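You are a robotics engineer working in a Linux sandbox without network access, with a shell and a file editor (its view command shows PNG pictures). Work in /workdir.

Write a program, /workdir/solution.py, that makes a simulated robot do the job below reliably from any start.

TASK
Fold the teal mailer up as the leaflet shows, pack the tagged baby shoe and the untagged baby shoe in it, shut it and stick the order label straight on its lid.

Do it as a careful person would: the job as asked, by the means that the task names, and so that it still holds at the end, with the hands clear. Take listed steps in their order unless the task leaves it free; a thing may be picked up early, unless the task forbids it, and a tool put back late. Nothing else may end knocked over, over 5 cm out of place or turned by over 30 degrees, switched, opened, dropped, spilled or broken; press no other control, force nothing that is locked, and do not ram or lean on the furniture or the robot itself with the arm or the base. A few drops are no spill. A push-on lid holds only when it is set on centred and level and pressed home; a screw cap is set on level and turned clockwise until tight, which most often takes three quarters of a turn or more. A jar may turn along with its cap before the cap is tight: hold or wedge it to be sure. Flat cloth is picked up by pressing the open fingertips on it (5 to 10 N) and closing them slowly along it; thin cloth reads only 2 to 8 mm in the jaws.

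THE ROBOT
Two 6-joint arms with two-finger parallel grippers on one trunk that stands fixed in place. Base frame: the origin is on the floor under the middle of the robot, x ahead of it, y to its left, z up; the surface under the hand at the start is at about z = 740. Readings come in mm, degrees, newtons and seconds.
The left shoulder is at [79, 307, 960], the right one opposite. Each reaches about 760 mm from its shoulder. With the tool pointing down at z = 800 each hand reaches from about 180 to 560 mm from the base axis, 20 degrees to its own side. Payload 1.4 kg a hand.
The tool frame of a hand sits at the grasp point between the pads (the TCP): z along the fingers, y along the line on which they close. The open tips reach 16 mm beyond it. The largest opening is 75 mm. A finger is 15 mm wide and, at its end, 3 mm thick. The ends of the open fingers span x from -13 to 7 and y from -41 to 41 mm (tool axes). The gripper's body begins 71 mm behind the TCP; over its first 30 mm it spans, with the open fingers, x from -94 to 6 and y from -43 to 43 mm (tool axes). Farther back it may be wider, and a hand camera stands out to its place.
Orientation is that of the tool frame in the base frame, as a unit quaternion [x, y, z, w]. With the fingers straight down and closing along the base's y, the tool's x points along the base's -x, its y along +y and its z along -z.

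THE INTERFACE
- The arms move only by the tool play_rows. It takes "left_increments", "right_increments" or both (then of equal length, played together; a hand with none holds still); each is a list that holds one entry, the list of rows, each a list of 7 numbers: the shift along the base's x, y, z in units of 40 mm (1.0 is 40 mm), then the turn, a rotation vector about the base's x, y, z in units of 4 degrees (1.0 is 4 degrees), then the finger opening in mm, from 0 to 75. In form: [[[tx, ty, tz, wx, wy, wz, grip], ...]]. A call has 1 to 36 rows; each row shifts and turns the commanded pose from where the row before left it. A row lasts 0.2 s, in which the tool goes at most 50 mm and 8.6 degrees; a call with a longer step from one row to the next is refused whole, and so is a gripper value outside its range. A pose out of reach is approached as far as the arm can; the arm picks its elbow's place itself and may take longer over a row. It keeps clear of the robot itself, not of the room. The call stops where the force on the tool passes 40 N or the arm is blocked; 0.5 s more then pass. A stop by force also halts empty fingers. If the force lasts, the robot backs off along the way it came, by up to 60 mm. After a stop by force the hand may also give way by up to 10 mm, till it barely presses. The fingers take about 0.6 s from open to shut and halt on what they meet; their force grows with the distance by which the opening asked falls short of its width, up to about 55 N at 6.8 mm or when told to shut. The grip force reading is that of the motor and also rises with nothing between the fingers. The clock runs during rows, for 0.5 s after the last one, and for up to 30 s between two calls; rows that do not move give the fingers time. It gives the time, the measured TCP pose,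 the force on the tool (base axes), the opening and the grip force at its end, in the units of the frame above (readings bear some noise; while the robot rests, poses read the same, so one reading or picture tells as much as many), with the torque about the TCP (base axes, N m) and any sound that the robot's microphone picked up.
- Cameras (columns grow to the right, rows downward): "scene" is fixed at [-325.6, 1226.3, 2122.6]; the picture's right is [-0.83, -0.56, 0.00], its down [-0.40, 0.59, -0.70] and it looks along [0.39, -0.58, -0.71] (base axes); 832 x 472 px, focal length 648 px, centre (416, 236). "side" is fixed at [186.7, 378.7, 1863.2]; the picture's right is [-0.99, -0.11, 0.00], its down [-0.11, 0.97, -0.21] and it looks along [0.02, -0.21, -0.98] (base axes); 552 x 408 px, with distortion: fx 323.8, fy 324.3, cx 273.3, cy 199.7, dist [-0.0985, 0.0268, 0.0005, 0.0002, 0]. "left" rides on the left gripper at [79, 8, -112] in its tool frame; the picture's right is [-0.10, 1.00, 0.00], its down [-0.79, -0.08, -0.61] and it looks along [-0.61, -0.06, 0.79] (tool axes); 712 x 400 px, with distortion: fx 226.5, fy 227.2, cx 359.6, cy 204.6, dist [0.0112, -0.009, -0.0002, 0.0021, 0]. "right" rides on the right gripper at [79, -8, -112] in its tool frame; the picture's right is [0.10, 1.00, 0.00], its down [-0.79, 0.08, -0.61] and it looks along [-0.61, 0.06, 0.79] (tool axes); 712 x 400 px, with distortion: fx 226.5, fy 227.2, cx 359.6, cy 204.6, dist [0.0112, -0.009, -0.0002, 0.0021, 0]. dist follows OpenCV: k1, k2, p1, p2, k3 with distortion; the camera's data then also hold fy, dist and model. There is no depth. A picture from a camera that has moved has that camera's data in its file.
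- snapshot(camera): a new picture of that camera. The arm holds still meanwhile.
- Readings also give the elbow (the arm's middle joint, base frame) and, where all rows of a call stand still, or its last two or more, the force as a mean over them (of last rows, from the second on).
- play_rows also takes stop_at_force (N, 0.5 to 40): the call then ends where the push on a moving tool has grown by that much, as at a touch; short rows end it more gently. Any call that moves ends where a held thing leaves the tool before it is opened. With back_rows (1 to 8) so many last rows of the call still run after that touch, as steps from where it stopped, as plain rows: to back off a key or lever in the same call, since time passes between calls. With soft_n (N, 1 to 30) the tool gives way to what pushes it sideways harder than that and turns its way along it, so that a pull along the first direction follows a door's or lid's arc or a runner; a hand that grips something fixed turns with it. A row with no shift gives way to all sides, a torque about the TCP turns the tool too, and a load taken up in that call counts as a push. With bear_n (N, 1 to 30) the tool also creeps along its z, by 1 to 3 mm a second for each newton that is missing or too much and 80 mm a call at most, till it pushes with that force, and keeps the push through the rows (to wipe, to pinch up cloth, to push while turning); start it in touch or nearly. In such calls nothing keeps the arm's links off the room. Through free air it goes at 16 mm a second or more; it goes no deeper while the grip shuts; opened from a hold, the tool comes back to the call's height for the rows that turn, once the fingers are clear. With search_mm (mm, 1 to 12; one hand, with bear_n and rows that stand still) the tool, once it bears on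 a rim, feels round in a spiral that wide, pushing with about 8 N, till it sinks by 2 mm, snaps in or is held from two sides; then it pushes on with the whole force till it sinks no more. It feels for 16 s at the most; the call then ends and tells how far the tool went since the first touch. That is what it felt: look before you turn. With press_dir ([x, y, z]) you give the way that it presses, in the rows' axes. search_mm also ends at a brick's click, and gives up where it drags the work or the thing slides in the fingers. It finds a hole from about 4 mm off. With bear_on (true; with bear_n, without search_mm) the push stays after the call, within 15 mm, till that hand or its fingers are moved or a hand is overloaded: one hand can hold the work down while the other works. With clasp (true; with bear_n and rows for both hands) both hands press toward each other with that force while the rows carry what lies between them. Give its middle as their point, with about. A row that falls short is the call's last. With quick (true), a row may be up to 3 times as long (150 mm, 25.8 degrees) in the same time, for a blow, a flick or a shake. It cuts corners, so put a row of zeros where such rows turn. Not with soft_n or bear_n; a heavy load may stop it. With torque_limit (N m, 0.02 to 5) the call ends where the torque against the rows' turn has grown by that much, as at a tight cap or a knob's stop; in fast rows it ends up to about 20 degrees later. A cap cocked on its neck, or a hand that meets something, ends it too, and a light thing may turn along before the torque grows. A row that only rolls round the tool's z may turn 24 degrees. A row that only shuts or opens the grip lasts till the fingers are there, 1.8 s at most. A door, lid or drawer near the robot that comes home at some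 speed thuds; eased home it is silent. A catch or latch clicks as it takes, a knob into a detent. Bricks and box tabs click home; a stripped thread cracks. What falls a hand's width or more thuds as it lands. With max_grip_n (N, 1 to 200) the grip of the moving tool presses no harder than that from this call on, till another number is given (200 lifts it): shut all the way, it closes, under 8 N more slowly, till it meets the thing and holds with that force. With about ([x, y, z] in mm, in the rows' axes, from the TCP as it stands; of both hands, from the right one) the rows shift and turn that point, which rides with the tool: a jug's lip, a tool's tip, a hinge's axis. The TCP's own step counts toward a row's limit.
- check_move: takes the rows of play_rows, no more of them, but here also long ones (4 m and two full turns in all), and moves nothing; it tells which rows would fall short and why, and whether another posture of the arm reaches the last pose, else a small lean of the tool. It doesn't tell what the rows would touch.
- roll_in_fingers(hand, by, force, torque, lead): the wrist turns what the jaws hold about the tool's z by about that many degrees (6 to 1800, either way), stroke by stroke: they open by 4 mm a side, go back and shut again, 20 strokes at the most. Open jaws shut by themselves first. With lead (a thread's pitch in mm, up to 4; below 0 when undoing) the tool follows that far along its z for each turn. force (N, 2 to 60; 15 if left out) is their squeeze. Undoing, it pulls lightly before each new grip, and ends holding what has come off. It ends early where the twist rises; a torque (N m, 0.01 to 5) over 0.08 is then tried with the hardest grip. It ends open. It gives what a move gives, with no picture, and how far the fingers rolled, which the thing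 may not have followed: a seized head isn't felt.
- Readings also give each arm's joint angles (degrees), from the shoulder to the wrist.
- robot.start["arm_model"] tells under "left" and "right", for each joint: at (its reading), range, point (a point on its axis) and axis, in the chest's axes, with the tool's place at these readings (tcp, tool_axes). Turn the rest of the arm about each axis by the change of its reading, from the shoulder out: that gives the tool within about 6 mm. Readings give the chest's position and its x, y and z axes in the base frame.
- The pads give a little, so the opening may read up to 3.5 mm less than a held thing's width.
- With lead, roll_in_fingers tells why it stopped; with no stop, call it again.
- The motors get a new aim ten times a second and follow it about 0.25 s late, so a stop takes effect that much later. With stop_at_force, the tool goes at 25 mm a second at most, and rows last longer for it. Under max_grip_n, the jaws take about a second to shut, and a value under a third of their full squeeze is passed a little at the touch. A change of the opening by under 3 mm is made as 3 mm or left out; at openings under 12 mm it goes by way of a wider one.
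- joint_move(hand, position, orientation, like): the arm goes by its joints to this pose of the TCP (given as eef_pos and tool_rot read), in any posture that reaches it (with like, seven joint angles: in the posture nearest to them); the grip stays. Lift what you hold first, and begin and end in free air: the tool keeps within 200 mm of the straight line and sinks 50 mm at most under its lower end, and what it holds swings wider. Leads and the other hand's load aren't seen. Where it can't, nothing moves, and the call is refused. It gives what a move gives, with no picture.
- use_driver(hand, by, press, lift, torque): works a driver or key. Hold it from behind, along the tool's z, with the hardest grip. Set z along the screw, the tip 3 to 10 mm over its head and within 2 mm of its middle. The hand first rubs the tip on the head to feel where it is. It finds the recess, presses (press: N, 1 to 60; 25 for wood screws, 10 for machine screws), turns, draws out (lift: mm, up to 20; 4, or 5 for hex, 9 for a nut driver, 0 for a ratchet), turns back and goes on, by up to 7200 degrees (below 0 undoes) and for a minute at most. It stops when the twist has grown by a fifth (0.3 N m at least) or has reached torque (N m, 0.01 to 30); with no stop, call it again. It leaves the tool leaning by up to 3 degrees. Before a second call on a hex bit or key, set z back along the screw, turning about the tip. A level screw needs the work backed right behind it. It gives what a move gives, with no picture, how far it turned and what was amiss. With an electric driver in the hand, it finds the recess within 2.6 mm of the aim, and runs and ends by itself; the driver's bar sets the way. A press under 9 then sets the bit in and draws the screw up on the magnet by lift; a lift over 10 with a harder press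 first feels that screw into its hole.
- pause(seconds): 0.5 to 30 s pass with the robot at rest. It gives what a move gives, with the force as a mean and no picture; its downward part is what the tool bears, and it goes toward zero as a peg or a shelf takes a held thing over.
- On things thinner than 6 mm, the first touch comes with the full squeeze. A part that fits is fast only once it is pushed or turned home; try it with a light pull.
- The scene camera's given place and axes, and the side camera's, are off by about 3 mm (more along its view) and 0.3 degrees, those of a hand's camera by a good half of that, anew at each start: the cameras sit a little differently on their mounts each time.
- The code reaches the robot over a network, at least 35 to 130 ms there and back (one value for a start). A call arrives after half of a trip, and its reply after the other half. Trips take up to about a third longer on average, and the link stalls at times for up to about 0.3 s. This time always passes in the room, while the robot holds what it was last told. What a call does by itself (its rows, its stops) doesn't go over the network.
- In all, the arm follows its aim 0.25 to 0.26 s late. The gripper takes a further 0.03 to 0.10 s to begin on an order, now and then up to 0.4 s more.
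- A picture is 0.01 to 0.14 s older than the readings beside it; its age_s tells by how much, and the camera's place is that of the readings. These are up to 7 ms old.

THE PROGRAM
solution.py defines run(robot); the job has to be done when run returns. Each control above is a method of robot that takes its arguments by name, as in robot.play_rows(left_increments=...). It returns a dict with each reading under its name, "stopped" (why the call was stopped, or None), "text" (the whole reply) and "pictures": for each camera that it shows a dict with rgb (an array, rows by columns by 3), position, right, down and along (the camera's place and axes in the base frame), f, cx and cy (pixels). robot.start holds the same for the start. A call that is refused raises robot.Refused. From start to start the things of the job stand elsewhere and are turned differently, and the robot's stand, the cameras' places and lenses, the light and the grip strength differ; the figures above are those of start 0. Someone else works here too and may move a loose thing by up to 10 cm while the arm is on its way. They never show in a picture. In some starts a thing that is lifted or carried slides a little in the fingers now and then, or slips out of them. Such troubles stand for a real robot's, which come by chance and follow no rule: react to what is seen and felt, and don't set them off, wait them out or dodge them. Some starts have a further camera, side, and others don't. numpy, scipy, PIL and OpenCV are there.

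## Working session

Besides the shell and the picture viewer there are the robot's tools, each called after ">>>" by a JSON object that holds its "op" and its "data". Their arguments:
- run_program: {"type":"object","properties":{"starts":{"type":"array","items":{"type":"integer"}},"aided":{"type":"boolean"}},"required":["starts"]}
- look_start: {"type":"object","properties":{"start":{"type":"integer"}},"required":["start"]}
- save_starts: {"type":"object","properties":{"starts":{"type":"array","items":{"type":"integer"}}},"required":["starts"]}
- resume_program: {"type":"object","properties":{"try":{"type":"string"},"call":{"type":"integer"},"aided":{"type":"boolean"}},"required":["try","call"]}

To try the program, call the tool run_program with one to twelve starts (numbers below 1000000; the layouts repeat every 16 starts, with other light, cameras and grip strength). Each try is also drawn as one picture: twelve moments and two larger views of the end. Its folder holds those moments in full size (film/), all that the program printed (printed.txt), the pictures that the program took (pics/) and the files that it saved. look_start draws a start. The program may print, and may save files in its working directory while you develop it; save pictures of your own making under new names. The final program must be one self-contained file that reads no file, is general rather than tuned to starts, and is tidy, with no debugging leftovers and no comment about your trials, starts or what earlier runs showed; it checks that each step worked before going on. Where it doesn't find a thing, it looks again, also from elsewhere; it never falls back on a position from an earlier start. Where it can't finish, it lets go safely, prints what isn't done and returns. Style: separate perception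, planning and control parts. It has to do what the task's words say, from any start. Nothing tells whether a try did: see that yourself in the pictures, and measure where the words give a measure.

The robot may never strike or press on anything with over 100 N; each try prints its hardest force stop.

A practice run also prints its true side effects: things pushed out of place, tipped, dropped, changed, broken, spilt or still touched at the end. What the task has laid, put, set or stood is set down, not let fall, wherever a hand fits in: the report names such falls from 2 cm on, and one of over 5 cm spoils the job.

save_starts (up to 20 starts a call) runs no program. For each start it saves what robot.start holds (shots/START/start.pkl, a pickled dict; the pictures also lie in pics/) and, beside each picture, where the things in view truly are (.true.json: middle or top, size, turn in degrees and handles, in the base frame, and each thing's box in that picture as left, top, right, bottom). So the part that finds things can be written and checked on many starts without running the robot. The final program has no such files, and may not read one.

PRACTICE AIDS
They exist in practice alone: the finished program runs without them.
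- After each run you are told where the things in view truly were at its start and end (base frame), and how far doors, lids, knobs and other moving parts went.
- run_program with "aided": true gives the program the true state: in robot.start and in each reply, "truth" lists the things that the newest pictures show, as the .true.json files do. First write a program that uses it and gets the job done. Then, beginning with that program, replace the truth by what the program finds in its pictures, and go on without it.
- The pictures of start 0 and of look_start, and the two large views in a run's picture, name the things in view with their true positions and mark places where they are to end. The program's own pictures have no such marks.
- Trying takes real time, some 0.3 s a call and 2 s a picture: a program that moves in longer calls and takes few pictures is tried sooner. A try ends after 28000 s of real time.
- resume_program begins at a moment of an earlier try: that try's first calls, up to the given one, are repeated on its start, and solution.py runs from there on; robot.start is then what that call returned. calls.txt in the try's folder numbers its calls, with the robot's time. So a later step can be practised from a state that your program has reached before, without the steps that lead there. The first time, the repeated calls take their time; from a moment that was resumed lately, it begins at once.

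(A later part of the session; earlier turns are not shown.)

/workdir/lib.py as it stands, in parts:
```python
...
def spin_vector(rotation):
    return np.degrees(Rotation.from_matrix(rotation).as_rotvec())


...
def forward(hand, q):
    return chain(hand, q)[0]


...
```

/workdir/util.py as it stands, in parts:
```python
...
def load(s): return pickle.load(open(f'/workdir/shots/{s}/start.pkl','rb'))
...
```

>>> {"op": "run_program", "data": {"starts": [3], "aided": true}}

```text
start 3: the program ran to its end; ended at 35 s after 33 calls; force stops 0; side effects: mailer is still touched; picture: runs/007_start3/film.png
truly, at the start (base frame, mm): teal mailer middle [431.0, -43.0, 741.0], turned -87.0 degrees; tagged baby shoe middle [430.0, 258.0, 761.0], turned 87.0 degrees; teal mailer inside top [435.0, -43.0, 742.0], turned -87.0 degrees; untagged baby shoe middle [610.0, 205.0, 761.0], turned -59.0 degrees; order label middle [542.0, -427.0, 815.0], turned -55.0 degrees; teal mailer right front ear middle [347.0, -159.0, 741.0], turned to -0.0 degrees (shut 90.0, open 0.0); teal mailer left front ear middle [335.0, 63.0, 741.0], turned to -0.0 degrees (shut 90.0, open 0.0); teal mailer right wall top middle [439.0, -189.0, 741.0], turned to 0.0 degrees (shut 90.0, open 0.0); teal mailer right outer wall middle [437.0, -158.0, 741.0], turned to 0.0 degrees (shut 90.0, open 0.0); teal mailer right inner wall middle [440.0, -220.0, 741.0], turned to 0.0 degrees (shut 90.0, open 0.0); teal mailer left wall top middle [423.0, 103.0, 741.0], turned to 0.0 degrees (shut 90.0, open 0.0); teal mailer left inner wall middle [421.0, 134.0, 741.0], turned to 0.0 degrees (shut 90.0, open 0.0); teal mailer left outer wall middle [425.0, 72.0, 741.0],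 turned to 0.0 degrees (shut 90.0, open 0.0); teal mailer front wall middle [340.0, -48.0, 741.0], turned to 0.0 degrees (shut 90.0, open 0.0); teal mailer right back ear middle [526.0, -149.0, 741.0], turned to 0.0 degrees (shut 90.0, open 0.0); teal mailer left back ear middle [514.0, 73.0, 741.0], turned to 0.0 degrees (shut 90.0, open 0.0)
truly, at the end (base frame, mm): teal mailer middle [438.0, -51.0, 741.0], turned -87.0 degrees; tagged baby shoe middle [430.0, 258.0, 761.0], turned 87.0 degrees; teal mailer inside top [442.0, -51.0, 742.0], turned -87.0 degrees; untagged baby shoe middle [610.0, 205.0, 761.0], turned -59.0 degrees; order label middle [542.0, -427.0, 815.0], turned -55.0 degrees; teal mailer back wall middle [529.0, -47.0, 741.0], turned to 0.0 degrees (shut 90.0, open 0.0); teal mailer front wall middle [347.0, -56.0, 741.0], turned to 0.0 degrees (shut 90.0, open 0.0); teal mailer left outer wall middle [432.0, 64.0, 741.0], turned to 0.0 degrees (shut 90.0, open 0.0); teal mailer right front ear middle [354.0, -166.0, 741.0], turned to 0.0 degrees (shut 90.0, open 0.0); teal mailer left back ear middle [522.0, 64.0, 741.0], turned to 0.0 degrees (shut 90.0, open 0.0); teal mailer right outer wall middle [444.0, -166.0, 741.0], turned to 0.2 degrees (shut 90.0, open 0.0); teal mailer left wall top middle [431.0, 95.0, 741.0], turned to -0.0 degrees (shut 90.0, open 0.0); teal mailer left front ear middle [343.0, 55.0, 741.0], turned to 0.0 degrees (shut 90.0, open 0.0); teal mailer right wall top middle [445.0, -197.0, 741.0], turned to 0.0 degrees (shut 90.0, open 0.0); teal mailer left inner wall middle [429.0, 126.0, 741.0], turned to -0.0 degrees (shut 90.0, open 0.0); teal mailer right back ear middle [533.0, -158.0, 741.0], turned to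 0.0 degrees (shut 90.0, open 0.0)
truly, parts that move: teal mailer right front ear turns from 90 (shut) to 0 (open) degrees: -0 at the start, -0 to -0 on the way, 0 at the end; teal mailer left front ear turns from 90 (shut) to 0 (open) degrees: -0 at the start, -0 to -0 on the way, 0 at the end; teal mailer right wall top turns from 90 (shut) to 0 (open) degrees: 0 at the start, 0 to 0 on the way, 0 at the end; teal mailer right outer wall turns from 90 (shut) to 0 (open) degrees: 0 at the start, 0 to 0.2 on the way, 0.2 at the end; teal mailer right inner wall turns from 90 (shut) to 0 (open) degrees: 0 at the start, 0 to 0 on the way, 0 at the end; teal mailer left wall top turns from 90 (shut) to 0 (open) degrees: 0 at the start, 0 to 0 on the way, -0 at the end; teal mailer left inner wall turns from 90 (shut) to 0 (open) degrees: 0 at the start, 0 to 0 on the way, -0 at the end; teal mailer left outer wall turns from 90 (shut) to 0 (open) degrees: 0 at the start, 0 to 0.2 on the way, 0 at the end
```

```bash
cd /workdir; cat $(ls -d runs/* | tail -1)/log.txt
```

```text
 l goal [-20.  10. -10.] is [-20.    9.3   2.9] F [-1.5 -1.3  5.7] w 0.0 lag [ 0.1 -2.5 -0.1  1.6 -0.2 -0.2]
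 l goal [-20.  10. -20.] is [-20.3   9.6   2.3] F [-3.5 -1.4  8.7] w 0.0 lag [-0.2 -3.3 -0.2  2.8 -1.3 -0.1]
 l goal [-20.  10. -30.] is [-20.5   9.7   1.8] F [-4.6 -2.8 11.9] w 0.0 lag [-0.4 -4.5 -0.1  3.8 -2.  -0. ]
 l goal [-20.  10. -40.] is [-18.2  12.2   1.4] F [-6.7 -4.4 15. ] w 0.0 lag [-0.7 -5.  -0.7  4.8 -3.1 -0.1]
 l goal [-20.  10. -50.] is [-15.4  14.2   0.9] F [-7.1 -4.1 16. ] w 0.0 lag [-1.  -5.6 -0.9  5.7 -4.4  0. ]
 l goal [-20.  10. -60.] is [-13.   16.7   0.8] F [-8.2 -4.5 19.8] w 0.0 lag [-1.  -6.4 -1.4  6.9 -4.9  0.1]
 r goal [  50.  -130.1   -4. ] is [  48.5 -129.5    0.1] F [ 0.1 -0.7  0.8] w 75.0 lag [ 0.1 -0.6 -0.1  0.8 -0.3 -0.1]
LOOK 0  [438.0, -51.0, 741.0] -87.0 tilt 0 {}
 r goal [  50.  -115.1   -3. ] is [  46.2 -110.4    2.3] F [ 0.3 -1.3  0.3] w 75.0 lag [ 0.5 -0.6  0.5 -0.3  0.6  0.8]
 r goal [  50.  -105.1   -3. ] is [ 46.  -99.7   3.2] F [ 1.6 -0.8 -0.3] w 75.0 lag [ 0.3 -0.5  0.   0.2  0.5  0.6]
 r goal [ 50.  -95.1  -3. ] is [ 45.7 -90.4   3.4] F [-0.  -1.2  0.1] w 75.0 lag [ 0.4 -0.5  0.1  0.2  0.7  0.8]
LOOK 1  [438.0, -51.0, 741.0] -87.0 tilt 0 {}
 r goal [ 50.  -95.1   4. ] is [ 45.9 -89.9   8.4] F [ 0.7 -0.3 -0.9] w 75.0 lag [ 0.3  1.   0.3 -0.5  0.5  0.3]
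LOOK 2  [438.0, -51.0, 741.0] -87.0 tilt 0 {}
 r goal [ 50.  -95.1  10. ] is [ 46.6 -89.7  14.5] F [ 0.2  0.8 -0.8] w 75.0 lag [ 0.2  0.9  0.4 -0.5  0.5  0.2]
LOOK 3  [438.0, -51.0, 741.0] -87.0 tilt 0 {}
 r goal [ 50.  -95.1  18. ] is [ 47.1 -91.   22. ] F [-0.2  0.7 -2.1] w 75.0 lag [ 0.3  0.8  0.7 -0.6  0.4  0.2]
LOOK 4  [438.0, -51.0, 741.0] -87.0 tilt 0 {}
 r goal [ 50.  -95.1  26. ] is [ 47.5 -90.8  31. ] F [-0.5  0.8 -0.9] w 75.0 lag [ 0.2  0.7  0.7 -0.5  0.5  0.2]
LOOK 5  [438.0, -51.0, 741.0] -87.0 tilt 0 {}
 r goal [ 50.  -86.1  40. ] is [ 47.  -82.6  44.9] F [ 0.   0.4 -0.7] w 75.0 lag [ 0.3  0.8  0.5 -0.3  0.5  0.5]
LOOK 6  [438.0, -51.0, 741.0] -87.0 tilt 0 {}
LOOK 7  [438.0, -51.0, 741.0] -87.0 tilt 0 {}
 l goal [-20.  10. -60.] is [-11.9  17.3   0.7] F [-6.9 -2.7 20.5] w 0.0 lag [-1.1 -6.2 -1.6  6.7 -5.2  0.1]
```

```bash
cd /workdir; cat > tmp/t9.py <<'EOF'
import sys;sys.path.insert(0,'/workdir')
from lib import *;import pickle
np.set_printoptions(suppress=True,precision=2,linewidth=170)
def jac(h,q):
    T=forward(h,q);J=[]
    for e in np.eye(6):
        U=forward(h,q+e*.01);J.append(np.r_[(U[:3,3]-T[:3,3])/1000,np.radians(spin_vector(U[:3,:3]@T[:3,:3].T))]/np.radians(.01))
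    return np.array(J).T
for h,(q,g,lag),F,T in pickle.load(open(sys.argv[1]+'/raw.pkl','rb'))[:6]:
    print(q.round(),'tau',jac(h,q).T@np.r_[F,T],'lag',lag,F,T)
EOF
python3 tmp/t9.py runs/007_start3
```

```text
[31. 61. 66. 41. 73. 32.] tau [-0.09 -2.22 -0.66  0.46 -0.35  0.05] lag [ 0.07 -2.45 -0.14  1.65 -0.16 -0.16] [-1.4  1.4  5.7] [0.03, 0.05, 0.0]
[31. 62. 66. 41. 72. 32.] tau [-0.85 -3.44 -1.04  0.65 -0.28  0.02] lag [-0.19 -3.34 -0.24  2.75 -1.35 -0.09] [-1.5  3.4  8.7] [0.06, -0.02, 0.03]
[31. 62. 66. 41. 71. 32.] tau [-0.76 -4.62 -1.24  0.99 -0.54 -0.01] lag [-0.41 -4.45 -0.09  3.76 -2.04 -0.01] [-3.   4.5 11.9] [0.03, -0.07, 0.0]
[31. 62. 65. 41. 70. 32.] tau [-1.   -5.6  -1.19  1.5  -0.76 -0.03] lag [-0.68 -5.02 -0.69  4.82 -3.11 -0.12] [-4.7  6.5 15. ] [0.0, -0.06, 0.0]
[30. 63. 65. 40. 69. 32.] tau [-1.25 -6.13 -1.49  1.44 -0.82 -0.01] lag [-0.96 -5.63 -0.93  5.67 -4.41  0.03] [-4.4  6.9 16. ] [0.0, -0.06, 0.0]
[30. 64. 63. 41. 68. 32.] tau [-1.56 -7.81 -2.16  1.59 -1.02  0.02] lag [-1.05 -6.35 -1.41  6.87 -4.92  0.05] [-4.8  8.  19.8] [0.04, -0.08, 0.01]
```

```bash
cd /workdir && ls -la . src runs && cat solution.py
```

```text
.:
total 96
drwxr-xr-x  9 agent agent  4096 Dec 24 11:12 .
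drwxr-xr-x 22 root  root   4096 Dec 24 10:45 ..
drwxr-xr-x  2 agent agent  4096 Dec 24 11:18 __pycache__
-rw-r--r--  1 agent agent   123 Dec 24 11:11 build.py
-rw-r--r--  1 agent agent  2204 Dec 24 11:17 dev.py
-rw-r--r--  1 agent agent  1488 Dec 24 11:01 ex.py
-rw-r--r--  1 agent agent  2859 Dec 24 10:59 flat.py
-rw-r--r--  1 agent agent  1835 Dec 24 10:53 kin.py
-rw-r--r--  1 agent agent 22845 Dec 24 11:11 lib.py
drwxr-xr-x  2 agent agent  4096 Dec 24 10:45 pics
drwxr-xr-x  8 agent agent  4096 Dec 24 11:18 runs
drwxr-xr-x 18 agent agent  4096 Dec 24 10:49 shots
-rw-r--r--  1 agent agent   954 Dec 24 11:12 show.py
-rw-r--r--  1 agent agent  1643 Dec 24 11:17 solution.py
drwxr-xr-x  2 agent agent  4096 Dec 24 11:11 src
drwxr-xr-x  3 agent agent  4096 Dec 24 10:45 start0
drwxr-xr-x  2 agent agent  4096 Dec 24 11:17 tmp
-rw-r--r--  1 agent agent  1852 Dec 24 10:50 util.py

runs:
total 32
drwxr-xr-x 8 agent agent 4096 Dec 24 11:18 .
drwxr-xr-x 9 agent agent 4096 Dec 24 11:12 ..
drwxr-xr-x 4 agent agent 4096 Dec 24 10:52 002_start0
drwxr-xr-x 4 agent agent 4096 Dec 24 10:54 003_start0
drwxr-xr-x 4 agent agent 4096 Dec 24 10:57 004_start0
drwxr-xr-x 4 agent agent 4096 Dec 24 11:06 005_start3
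drwxr-xr-x 4 agent agent 4096 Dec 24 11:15 006_start3
drwxr-xr-x 4 agent agent 4096 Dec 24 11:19 007_start3

src:
total 40
drwxr-xr-x 2 agent agent 4096 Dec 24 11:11 .
drwxr-xr-x 9 agent agent 4096 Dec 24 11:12 ..
-rw-r--r-- 1 agent agent 6724 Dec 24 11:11 a_geometry.py
-rw-r--r-- 1 agent agent 1300 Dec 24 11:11 b_mailer.py
-rw-r--r-- 1 agent agent 8924 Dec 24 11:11 c_perception.py
-rw-r--r-- 1 agent agent 5897 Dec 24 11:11 d_control.py
import sys
sys.path.insert(0,'/workdir')
from dev import *
def run(robot):
    r=Dev(robot)
    try: exp(r)
    finally: r.done()
def exp(r):
    tip=[0,0,16]
    RH=facing([sind(20),0,-cosd(20)],-Y)
    r.go('right',pose(DOWN,[330,-250,930]),speed=150)
    r.go('left',(r.at(RH,tip,[-20,10,60]),0),speed=150)
    r.go('left',r.at(RH,tip,[-20,10,8]),speed=30);r.settle('left')
    for z in (-10,-20,-30,-40,-50,-60):
        r.go('left',r.at(RH,tip,[-20,10,z]),speed=20);r.rep('left',tip)
    th=15
    RF=facing([0,sind(th),-cosd(th)],X);tp=[0,37.5,16]
    r.go('right',r.at(RF,tp,[50,-130,80]),speed=150)
    r.go('right',r.at(RF,tp,[50,-130,10]),speed=30);r.settle('right')
    r.go('right',r.at(RF,tp,[50,-130,-4]),speed=20);r.rep('right',tp)
    r.look('right')
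    for y in (-115,-105,-95):
        r.go('right',r.at(RF,tp,[50,y,-3]),speed=20);r.rep('right',tp)
    r.look('right')
    for y,z in ((-95,4),(-95,10),(-95,18),(-95,26),(-86,40)):
        r.go('right',r.at(RF,tp,[50,y,z]),speed=20);r.rep('right',tp)
        r.look('right')
    r.look('scene','left');r.rep('left',tip)
    if r.ang.get('F',0)<5: return
    r.go('right',r.at(RF,tp,[50,-115,45]),speed=30);r.look('right',tag='released 60')
    r.go('right',r.at(RF,tp,[50,-62,42]),speed=30);r.rep('right',tp);r.look('right',tag='90')
    r.go('right',r.at(RF,tp,[50,-115,45]),speed=30);r.look('right',tag='released 90')
    r.go('right',r.at(RF,tp,[50,-45,35]),speed=30);r.rep('right',tp);r.look('right',tag='110')
    r.go('right',r.at(RF,tp,[50,-115,45]),speed=30);r.look('right',tag='released 110')
    r.take(r.robot.pause(seconds=20));r.look('right','scene',tag='20s')
```

```bash
cd /workdir && cat src/a_geometry.py src/b_mailer.py src/d_control.py dev.py show.py build.py
```

```text
import cv2
import numpy as np
from scipy.optimize import least_squares
from scipy.spatial.transform import Rotation

# =============================================================================
# Geometry (mm and degrees; poses are 4 x 4 matrices)
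# =============================================================================

X, Y, Z = np.eye(3)
HANDS = ("left", "right")
SIDE = {"left": 1, "right": -1}
TABLE_Z = 740.0


class Failed(Exception):
    """A step could not be done."""


def unit(v):
    v = np.asarray(v, float)
    return v / np.linalg.norm(v, axis=-1, keepdims=True)


def cosd(angle):
    return np.cos(np.radians(angle))


def sind(angle):
    return np.sin(np.radians(angle))


def wrap(angle):
    return (angle + 180.0) % 360.0 - 180.0


def pose(rotation=np.eye(3), position=(0, 0, 0)):
    matrix = np.eye(4)
    matrix[:3, :3] = rotation
    matrix[:3, 3] = position
    return matrix


def shift(x=0.0, y=0.0, z=0.0):
    return pose(position=(x, y, z))


def spin(vector):
    """Rotation matrix of a rotation vector in degrees."""
    return cv2.Rodrigues(np.radians(np.asarray(vector, float)))[0]


def spin_vector(rotation):
    return np.degrees(Rotation.from_matrix(rotation).as_rotvec())


def turn(axis, angle, about=(0, 0, 0)):
    rotation = spin(np.asarray(axis, float) * angle)
    return pose(rotation, np.asarray(about) - rotation @ about)


def invert(matrix):
    return pose(matrix[:3, :3].T, -matrix[:3, :3].T @ matrix[:3, 3])


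def apply(matrix, points):
    return np.asarray(points, float) @ matrix[:3, :3].T + matrix[:3, 3]


def planar(x, y, yaw):
    """Frame lying on the table."""
    return shift(x, y, TABLE_Z) @ turn(Z, yaw)


def heading(matrix):
    return np.degrees(np.arctan2(matrix[1, 0], matrix[0, 0]))


def gap(a, b):
    """Distance and angle between two poses."""
    return (np.linalg.norm(a[:3, 3] - b[:3, 3]),
            np.linalg.norm(spin_vector(b[:3, :3] @ a[:3, :3].T)))


def blend(a, b, t):
    rotation = spin(t * spin_vector(b[:3, :3] @ a[:3, :3].T)) @ a[:3, :3]
    return pose(rotation, a[:3, 3] + t * (b[:3, 3] - a[:3, 3]))


def place(rotation, tool_point, target):
    """Tool pose of this rotation that puts a point of the tool on the target."""
    return pose(rotation, np.asarray(target, float) - rotation @ tool_point)


# =============================================================================
# Arm kinematics
# =============================================================================

DOWN = np.diag([-1.0, 1.0, -1.0])
JOINT_RANGE = np.array([[-148, 173], [-88, 118], [22, 175], [-88, 88], [2, 178], [-118, 118.0]])
UPPER_ARM = 264.0
FOREARM = np.array([245.0, 0.0, 60.0])
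WRIST = 74.0
WRIST_IN_TOOL = np.array([-44.0, 0.0, -166.3])


def arm_root(hand):
    return np.array([60.0, 300.0 * SIDE[hand], 960.0])


def chain(hand, q):
    """Tool pose, and the places of shoulder, elbow and the two wrist joints."""
    side = SIDE[hand]
    swing = spin(Z * -side * q[0])
    shoulder = arm_root(hand) + swing @ (20.0, 0, 0)
    elbow = shoulder + swing @ spin(Y * q[1]) @ (0, 0, UPPER_ARM)
    wrist = elbow + swing @ spin(Y * (q[1] + q[2] - 90)) @ FOREARM
    pitched = swing @ spin(Y * (q[1] + q[2] + q[3] - 180))
    cross = wrist - pitched @ (0, 0, WRIST)
    rotation = pitched @ spin(X * side * (q[4] - 90)) @ spin(Z * side * q[5]) @ DOWN
    return pose(rotation, cross - rotation @ WRIST_IN_TOOL), np.array([shoulder, elbow, wrist, cross])


def forward(hand, q):
    return chain(hand, q)[0]


def inverse(hand, tool):
    """Joint angles for a tool pose; a pose beyond reach gives a straight elbow."""
    side = SIDE[hand]
    cross = apply(tool, WRIST_IN_TOOL) - arm_root(hand)
    azimuth = np.degrees(np.arctan2(cross[1], cross[0]))
    m = spin(Z * -azimuth) @ tool[:3, :3] @ DOWN
    lean = np.degrees(np.arcsin(np.clip(-m[1, 2], -1, 1)))
    pitch = np.degrees(np.arctan2(m[0, 2], m[2, 2]))
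    roll = np.degrees(np.arctan2(m[1, 0], m[1, 1]))
    out = np.hypot(cross[0], cross[1]) - 20 + WRIST * sind(pitch)
    up = cross[2] + WRIST * cosd(pitch)
    forearm = np.linalg.norm(FOREARM)
    bend = np.arccos(np.clip((out**2 + up**2 - UPPER_ARM**2 - forearm**2) / (2 * UPPER_ARM * forearm), -1, 1))
    shoulder = np.degrees(np.arctan2(out, up)
                          - np.arctan2(forearm * np.sin(bend), UPPER_ARM + forearm * np.cos(bend)))
    elbow = np.degrees(bend + np.arctan2(FOREARM[2], FOREARM[0]))
    return np.array([-side * azimuth, shoulder, elbow, pitch + 180 - shoulder - elbow,
                     90 + side * lean, side * roll])


def joint_margin(q):
    return min((q - JOINT_RANGE[:, 0]).min(), (JOINT_RANGE[:, 1] - q).min())


def gravity_torque(hand, q):
    """Rough torque (N m) of the arm's own weight on each joint."""
    tool, joints = chain(hand, q)
    swing = spin(Z * -SIDE[hand] * q[0])
    out = joints @ swing[:, 0]
    grip = apply(tool, (-44, 0, -100))
    masses = np.array([1.3, 1.0, 0.5, 1.0])
    places = np.array([out[:2].mean(), out[1:3].mean(), out[3], grip @ swing[:, 0]])
    pitching = [masses[i:] @ (places[i:] - out[i]) for i in range(3)]
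    leaning = -SIDE[hand] * (grip - joints[3]) @ swing[:, 1] * cosd(q[1] + q[2] + q[3] - 180)
    return 0.00981 * np.array([0, *pitching, leaning, 0])


class ArmModel:
    """Maps motor readings to the true poses of a hand and its camera."""

    PLAY = np.array([0.18, 0.06, 0.03, 0.08, 0.08, 0.08])
    PRIOR = np.array([0.0] * 12 + [0.05, 0.03, 0.25, 0.2])
    SPREAD = np.array([3.0] * 6 + [2.5] * 3 + [0.17] * 3 + [0.1] * 4)

    def __init__(self, hand, mount):
        self.hand = hand
        self.mount = mount
        self.params = self.PRIOR.copy()
        self.finger_shift = np.zeros(3)

    def joint_error(self, params, torque, lag):
        return params[:6] + np.r_[0, params[12:16], 0] * torque + self.PLAY * np.tanh(lag / 0.2)

    def camera_mount(self, params):
        return pose(spin(params[9:12]) @ self.mount[:3, :3], self.mount[:3, 3] + params[6:9])

    def camera(self, posture, params=None):
        params = self.params if params is None else params
        q, torque, lag = posture
        return forward(self.hand, q + self.joint_error(params, torque, lag)) @ self.camera_mount(params)

    def camera_in_tool(self):
        return shift(*self.finger_shift) @ self.mount

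    def tool(self, posture):
        return self.camera(posture) @ invert(self.camera_in_tool())

    def joints(self, tool):
        """Motor angles at which the fingers truly take this pose."""
        q = inverse(self.hand, tool @ self.camera_in_tool() @ invert(self.camera_mount(self.params)))
        return q - self.joint_error(self.params, gravity_torque(self.hand, q - self.params[:6]), 0.0)


# =============================================================================
# The mailer (its frame: middle of the base, x to its right, y toward the lid)
# =============================================================================

CARD = 1.7
WALL_Y, WALL_H = 62.0, 58.1
SIDE_X, TOP_X, INNER_X, INNER_END = 85.9, 143.9, 148.6, 205.5
EAR_X, EAR_END = 83.3, 140.8
LID_Y, TUCK_Y, TUCK_END = 120.1, 241.8, 294.8
WING_X, WING_END = 77.4, 127.5

_FRONT = [(0, -108.8), (4.5, -109.7), (8.2, -112.2), (10.6, -115.8), (11.5, -120.1), (EAR_X, -120.1)]
_EAR = [(EAR_X, 118.9), (117, 116.4), (EAR_END, 103.1), (EAR_END, 64.0)]
_INNER = [(INNER_X, -59.7), (INNER_END, -56.9), (INNER_END, 56.9), (INNER_X, 59.7)]
_WING = [(80, 121.5), (95.6, 129.5), (107.6, 141.3), (118.9, 158.1), (WING_END, 175.3), (WING_END, 220),
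         (WING_X, 237.8)]
_TUCK = [(73.4, TUCK_Y), (73.4, 273), (71, 283), (64.4, 290.9), (53, TUCK_END), (0, TUCK_END)]


def mirrored(half):
    """A symmetric outline from its right half, counter-clockwise."""
    half = np.array(half, float)
    return np.vstack([half, (half * (-1, 1))[::-1][half[::-1, 0] > 0]])


BLANK_OUTLINE = mirrored(_FRONT + [(x, -y) for x, y in _EAR] + [(TOP_X, -WALL_Y)] + _INNER + [(TOP_X, WALL_Y)]
                         + _EAR[::-1] + _WING + _TUCK)


# =============================================================================
# Control
# =============================================================================

class Arm:
    """What is known of one arm: its model, its readings and what it was last told."""

    DROOP = np.array([0.0, 0.3, -1.0, 1.1, 0.0, 0.0])
    FRICTION = np.array([0.3, 0.7, 0.45, 0.4, 0.45, 0.5])

    def __init__(self, hand, start):
        self.hand = hand
        self.reading = start
        tool = pose(np.array(start["arm_model"][hand]["tool_axes"]).T, start[hand + "_eef_pos"])
        self.model = ArmModel(hand, invert(tool) @ Picture(start["pictures"][hand]).pose)
        self.command = self.read_pose()
        self.opening = min(75.0, self.width)
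        self.trim = np.zeros(6)
        self.slack = np.zeros(6)
        self.aim = self.posture()[0]

    def read_pose(self):
        return pose(Rotation.from_quat(self.reading[self.hand + "_tool_rot"]).as_matrix(),
                    self.reading[self.hand + "_eef_pos"])

    def posture(self):
        q = inverse(self.hand, self.read_pose())
        return q, gravity_torque(self.hand, q), q - inverse(self.hand, self.command)

    @property
    def tool(self):
        """Where the fingers truly are."""
        return self.model.tool(self.posture())

    @property
    def goal(self):
        """Where the fingers were last sent."""
        return self.model.tool((self.aim, gravity_torque(self.hand, self.aim), 0.0))

    @property
    def width(self):
        return self.reading[self.hand + "_width"]

    @property
    def force(self):
        return np.array(self.reading[self.hand + "_force"])

    def row_to(self, q, opening):
        """Row that sends the joints to q, with their droop and friction made up for."""
        self.slack = np.clip(self.slack + (q - self.aim) / 0.3, -1, 1)
        self.aim = q
        self.opening = opening
        wanted = q - self.DROOP + self.FRICTION * self.slack + self.trim
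        target = forward(self.hand, np.clip(wanted, JOINT_RANGE[:, 0] + 0.5, JOINT_RANGE[:, 1] - 0.5))
        step = (target[:3, 3] - self.command[:3, 3]) / 40
        twist = spin_vector(target[:3, :3] @ self.command[:3, :3].T) / 4
        self.command = target
        return [float(v) for v in (*step, *twist, np.clip(opening, 0, 75))]

    def rebase(self):
        """After a stop the robot's command is where the arm stands."""
        self.command = self.read_pose()
        self.aim = self.posture()[0]
        self.trim[:] = 0
        self.slack[:] = 0


class Rig:
    """Both arms: moves through true poses, and pictures with true camera poses."""

    def __init__(self, robot):
        self.robot = robot
        self.arms = {hand: Arm(hand, robot.start) for hand in HANDS}
        self.cameras = list(robot.start["pictures"])

    def __getitem__(self, hand):
        return self.arms[hand]

    def take(self, reply):
        for arm in self.arms.values():
            arm.reading = reply
        return reply

    def snapshot(self, camera):
        picture = Picture(self.robot.snapshot(camera=camera)["pictures"][camera])
        if camera in HANDS:
            picture.taken_by(self[camera])
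        return picture

    def play(self, tracks, **options):
        """Plays lists of (joint angles, opening), one per hand. False if the robot stopped early."""
        count = len(next(iter(tracks.values())))
        for first in range(0, count, 36):
            rows = {hand + "_increments": [[self[hand].row_to(*step) for step in track[first:first + 36]]]
                    for hand, track in tracks.items()}
            reply = self.take(self.robot.play_rows(**rows, **options))
            if reply["stopped"] or "out of reach" in reply["text"]:
                for hand in tracks:
                    self[hand].rebase()
                return False
        return True

    def move(self, paths, speed=100.0, **options):
        """Goes through waypoints, each a tool pose or (pose, opening); the hands keep in step."""
        tracks = {hand: [] for hand in paths}
        last = {hand: (self[hand].goal, self[hand].opening) for hand in paths}
        for index in range(max(len(path) for path in paths.values())):
            ends = {}
            for hand, path in paths.items():
                end = path[index] if index < len(path) else last[hand]
                ends[hand] = end if isinstance(end, tuple) else (end, last[hand][1])
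            gaps = np.array([gap(last[hand][0], ends[hand][0]) for hand in paths]).max(axis=0)
            count = int(max(1, np.ceil(gaps[0] / (0.2 * speed)), np.ceil(gaps[1] / min(6.0, 0.08 * speed))))
            for hand in paths:
                for t in np.arange(1, count + 1) / count:
                    q = self[hand].model.joints(blend(last[hand][0], ends[hand][0], t))
                    if joint_margin(q) < -3:
                        raise Failed(f"the {hand} hand cannot reach where it is needed")
                    tracks[hand].append((q, last[hand][1] + t * (ends[hand][1] - last[hand][1])))
            last = ends
        return self.play(tracks, **options)

    def go(self, hand, *path, speed=100.0, **options):
        return self.move({hand: path}, speed, **options)

    def grip(self, hand, opening, **options):
        self.play({hand: [(self[hand].aim, opening)] * 2}, **options)
        return self[hand].width

    def settle(self, *hands, within=1.0, tries=4):
        """Trims the commands of free hands until they rest where they were sent."""
        for _ in range(tries):
            off = [self[hand] for hand in hands if gap(self[hand].tool, self[hand].goal)[0] > within]
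            if not off:
                break
            for arm in off:
                arm.trim = np.clip(arm.trim + 0.9 * (arm.aim - arm.posture()[0]), -2.5, 2.5)
            self.play({arm.hand: [(arm.aim, arm.opening)] for arm in off})
from lib import *
import pickle,time
np.set_printoptions(suppress=True,precision=1,linewidth=200)
def facing(z,x):
    z=unit(z);x=unit(np.asarray(x,float)-z*(z@x));return np.array([x,np.cross(z,x),z]).T
SHORT={'front wall':'F','back wall':'B','lid':'lid','tuck flap':'T'}
for s in('left','right'):
    for k,v in (('front ear','fe'),('back ear','be'),('outer wall','o'),('wall top','t'),('inner wall','i'),('lid wing','w')): SHORT[s+' '+k]=s[0].upper()+v
class Dev(Rig):
    def __init__(s,robot,cal='/workdir/tmp/cal3.pkl'):
        super().__init__(robot);s.pics=[];s.raw=[];s.lines=[]
        if cal:
            P,s.B=pickle.load(open(cal,'rb'))
            for h in HANDS: s[h].model.params,s[h].model.finger_shift=P[h]
    def say(s,*a):
        s.lines.append(' '.join(str(x) for x in a));open('log.txt','w').write('\n'.join(s.lines)+'\n')
    def take(s,reply):
        extra=[f'{k}: {v}' for k,v in reply.items() if not k.startswith(('left_','right_','chest','text','clock','truth','pictures','stopped')) and 'joints allow' not in k]
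        if reply['stopped'] or extra: s.say('  !',reply['clock'],reply['stopped'],extra)
        s.clock=reply['clock']
        return super().take(reply)
    def at(s,R,tp,p): return s.B@place(R,np.asarray(tp,float),p)
    def rep(s,h,tp,tag=''):
        a=s[h];iB=invert(s.B)
        s.say(tag,h[0],'goal',apply(iB@a.goal,tp),'is',apply(iB@a.tool,tp),'F',iB[:3,:3]@a.force,'w',a.width,'lag',a.posture()[2]);s.raw.append((h,a.posture(),a.force,a.reading[h+'_torque']))
    def look(s,*cams,tag=''):
        T={}
        for c in cams:
            r=s.robot.snapshot(camera=c);p=Picture(r['pictures'][c])
            if c in HANDS:p.taken_by(s[c])
            s.pics.append((tag,c,p,r.get('truth'),{h:(s[h].tool,s[h].width) for h in HANDS}))
            for t in r.get('truth',[]): T[t['name']]=t
        s.T=T;m=T.get('teal mailer',{})
        s.ang={SHORT[n[12:]]:t['now'] for n,t in T.items() if 'now' in t}
        s.say('LOOK',len(s.pics)-len(cams),tag,m.get('centre'),m.get('yaw'),'tilt',m.get('tilt'),{k:round(v) for k,v in s.ang.items() if abs(v)>0.9})
    def done(s): pickle.dump(s.pics,open('pics.pkl','wb'));pickle.dump(s.raw,open('raw.pkl','wb'))
import sys,glob,pickle,cv2,numpy as np
sys.path.insert(0,'/workdir')
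run=sorted(glob.glob('/workdir/runs/*'))[-1] if sys.argv[1]=='-' else glob.glob(f'/workdir/runs/{sys.argv[1]}*')[0]
P=pickle.load(open(run+'/pics.pkl','rb'));ims=[]
for k in sys.argv[2:]:
    tag,c,p=P[int(k)][:3];im=p.rgb[:,:,::-1]
    if c in('left','right'): im=im[::-1,::-1][100:400,106:606]
    else:
        u,v=p.project(np.array([420,-20,800.])).astype(int);w=int(p.focal[0]/np.linalg.norm(p.pose[:3,3]-[420,-20,800])*290);hh=int(w*.6)
        im=cv2.resize(cv2.getRectSubPix(np.ascontiguousarray(im),(2*w,2*hh),(float(u),float(v))),(500,300),interpolation=cv2.INTER_CUBIC)
    im=(255*(im/255.)**.8).astype(np.uint8).copy();cv2.putText(im,f'{k} {c} {tag}',(4,14),0,.5,(0,255,255),1);ims.append(im)
n=3 if len(ims)!=4 else 2
while len(ims)%n and len(ims)>n: ims.append(ims[0]*0)
cv2.imwrite('/workdir/tmp/o.png',np.vstack([np.hstack(ims[i:i+n]) for i in range(0,len(ims),n)]))
import glob,sys
open('/workdir/lib.py','w').write(''.join(open(f).read() for f in sorted(glob.glob('/workdir/src/*.py'))))
```

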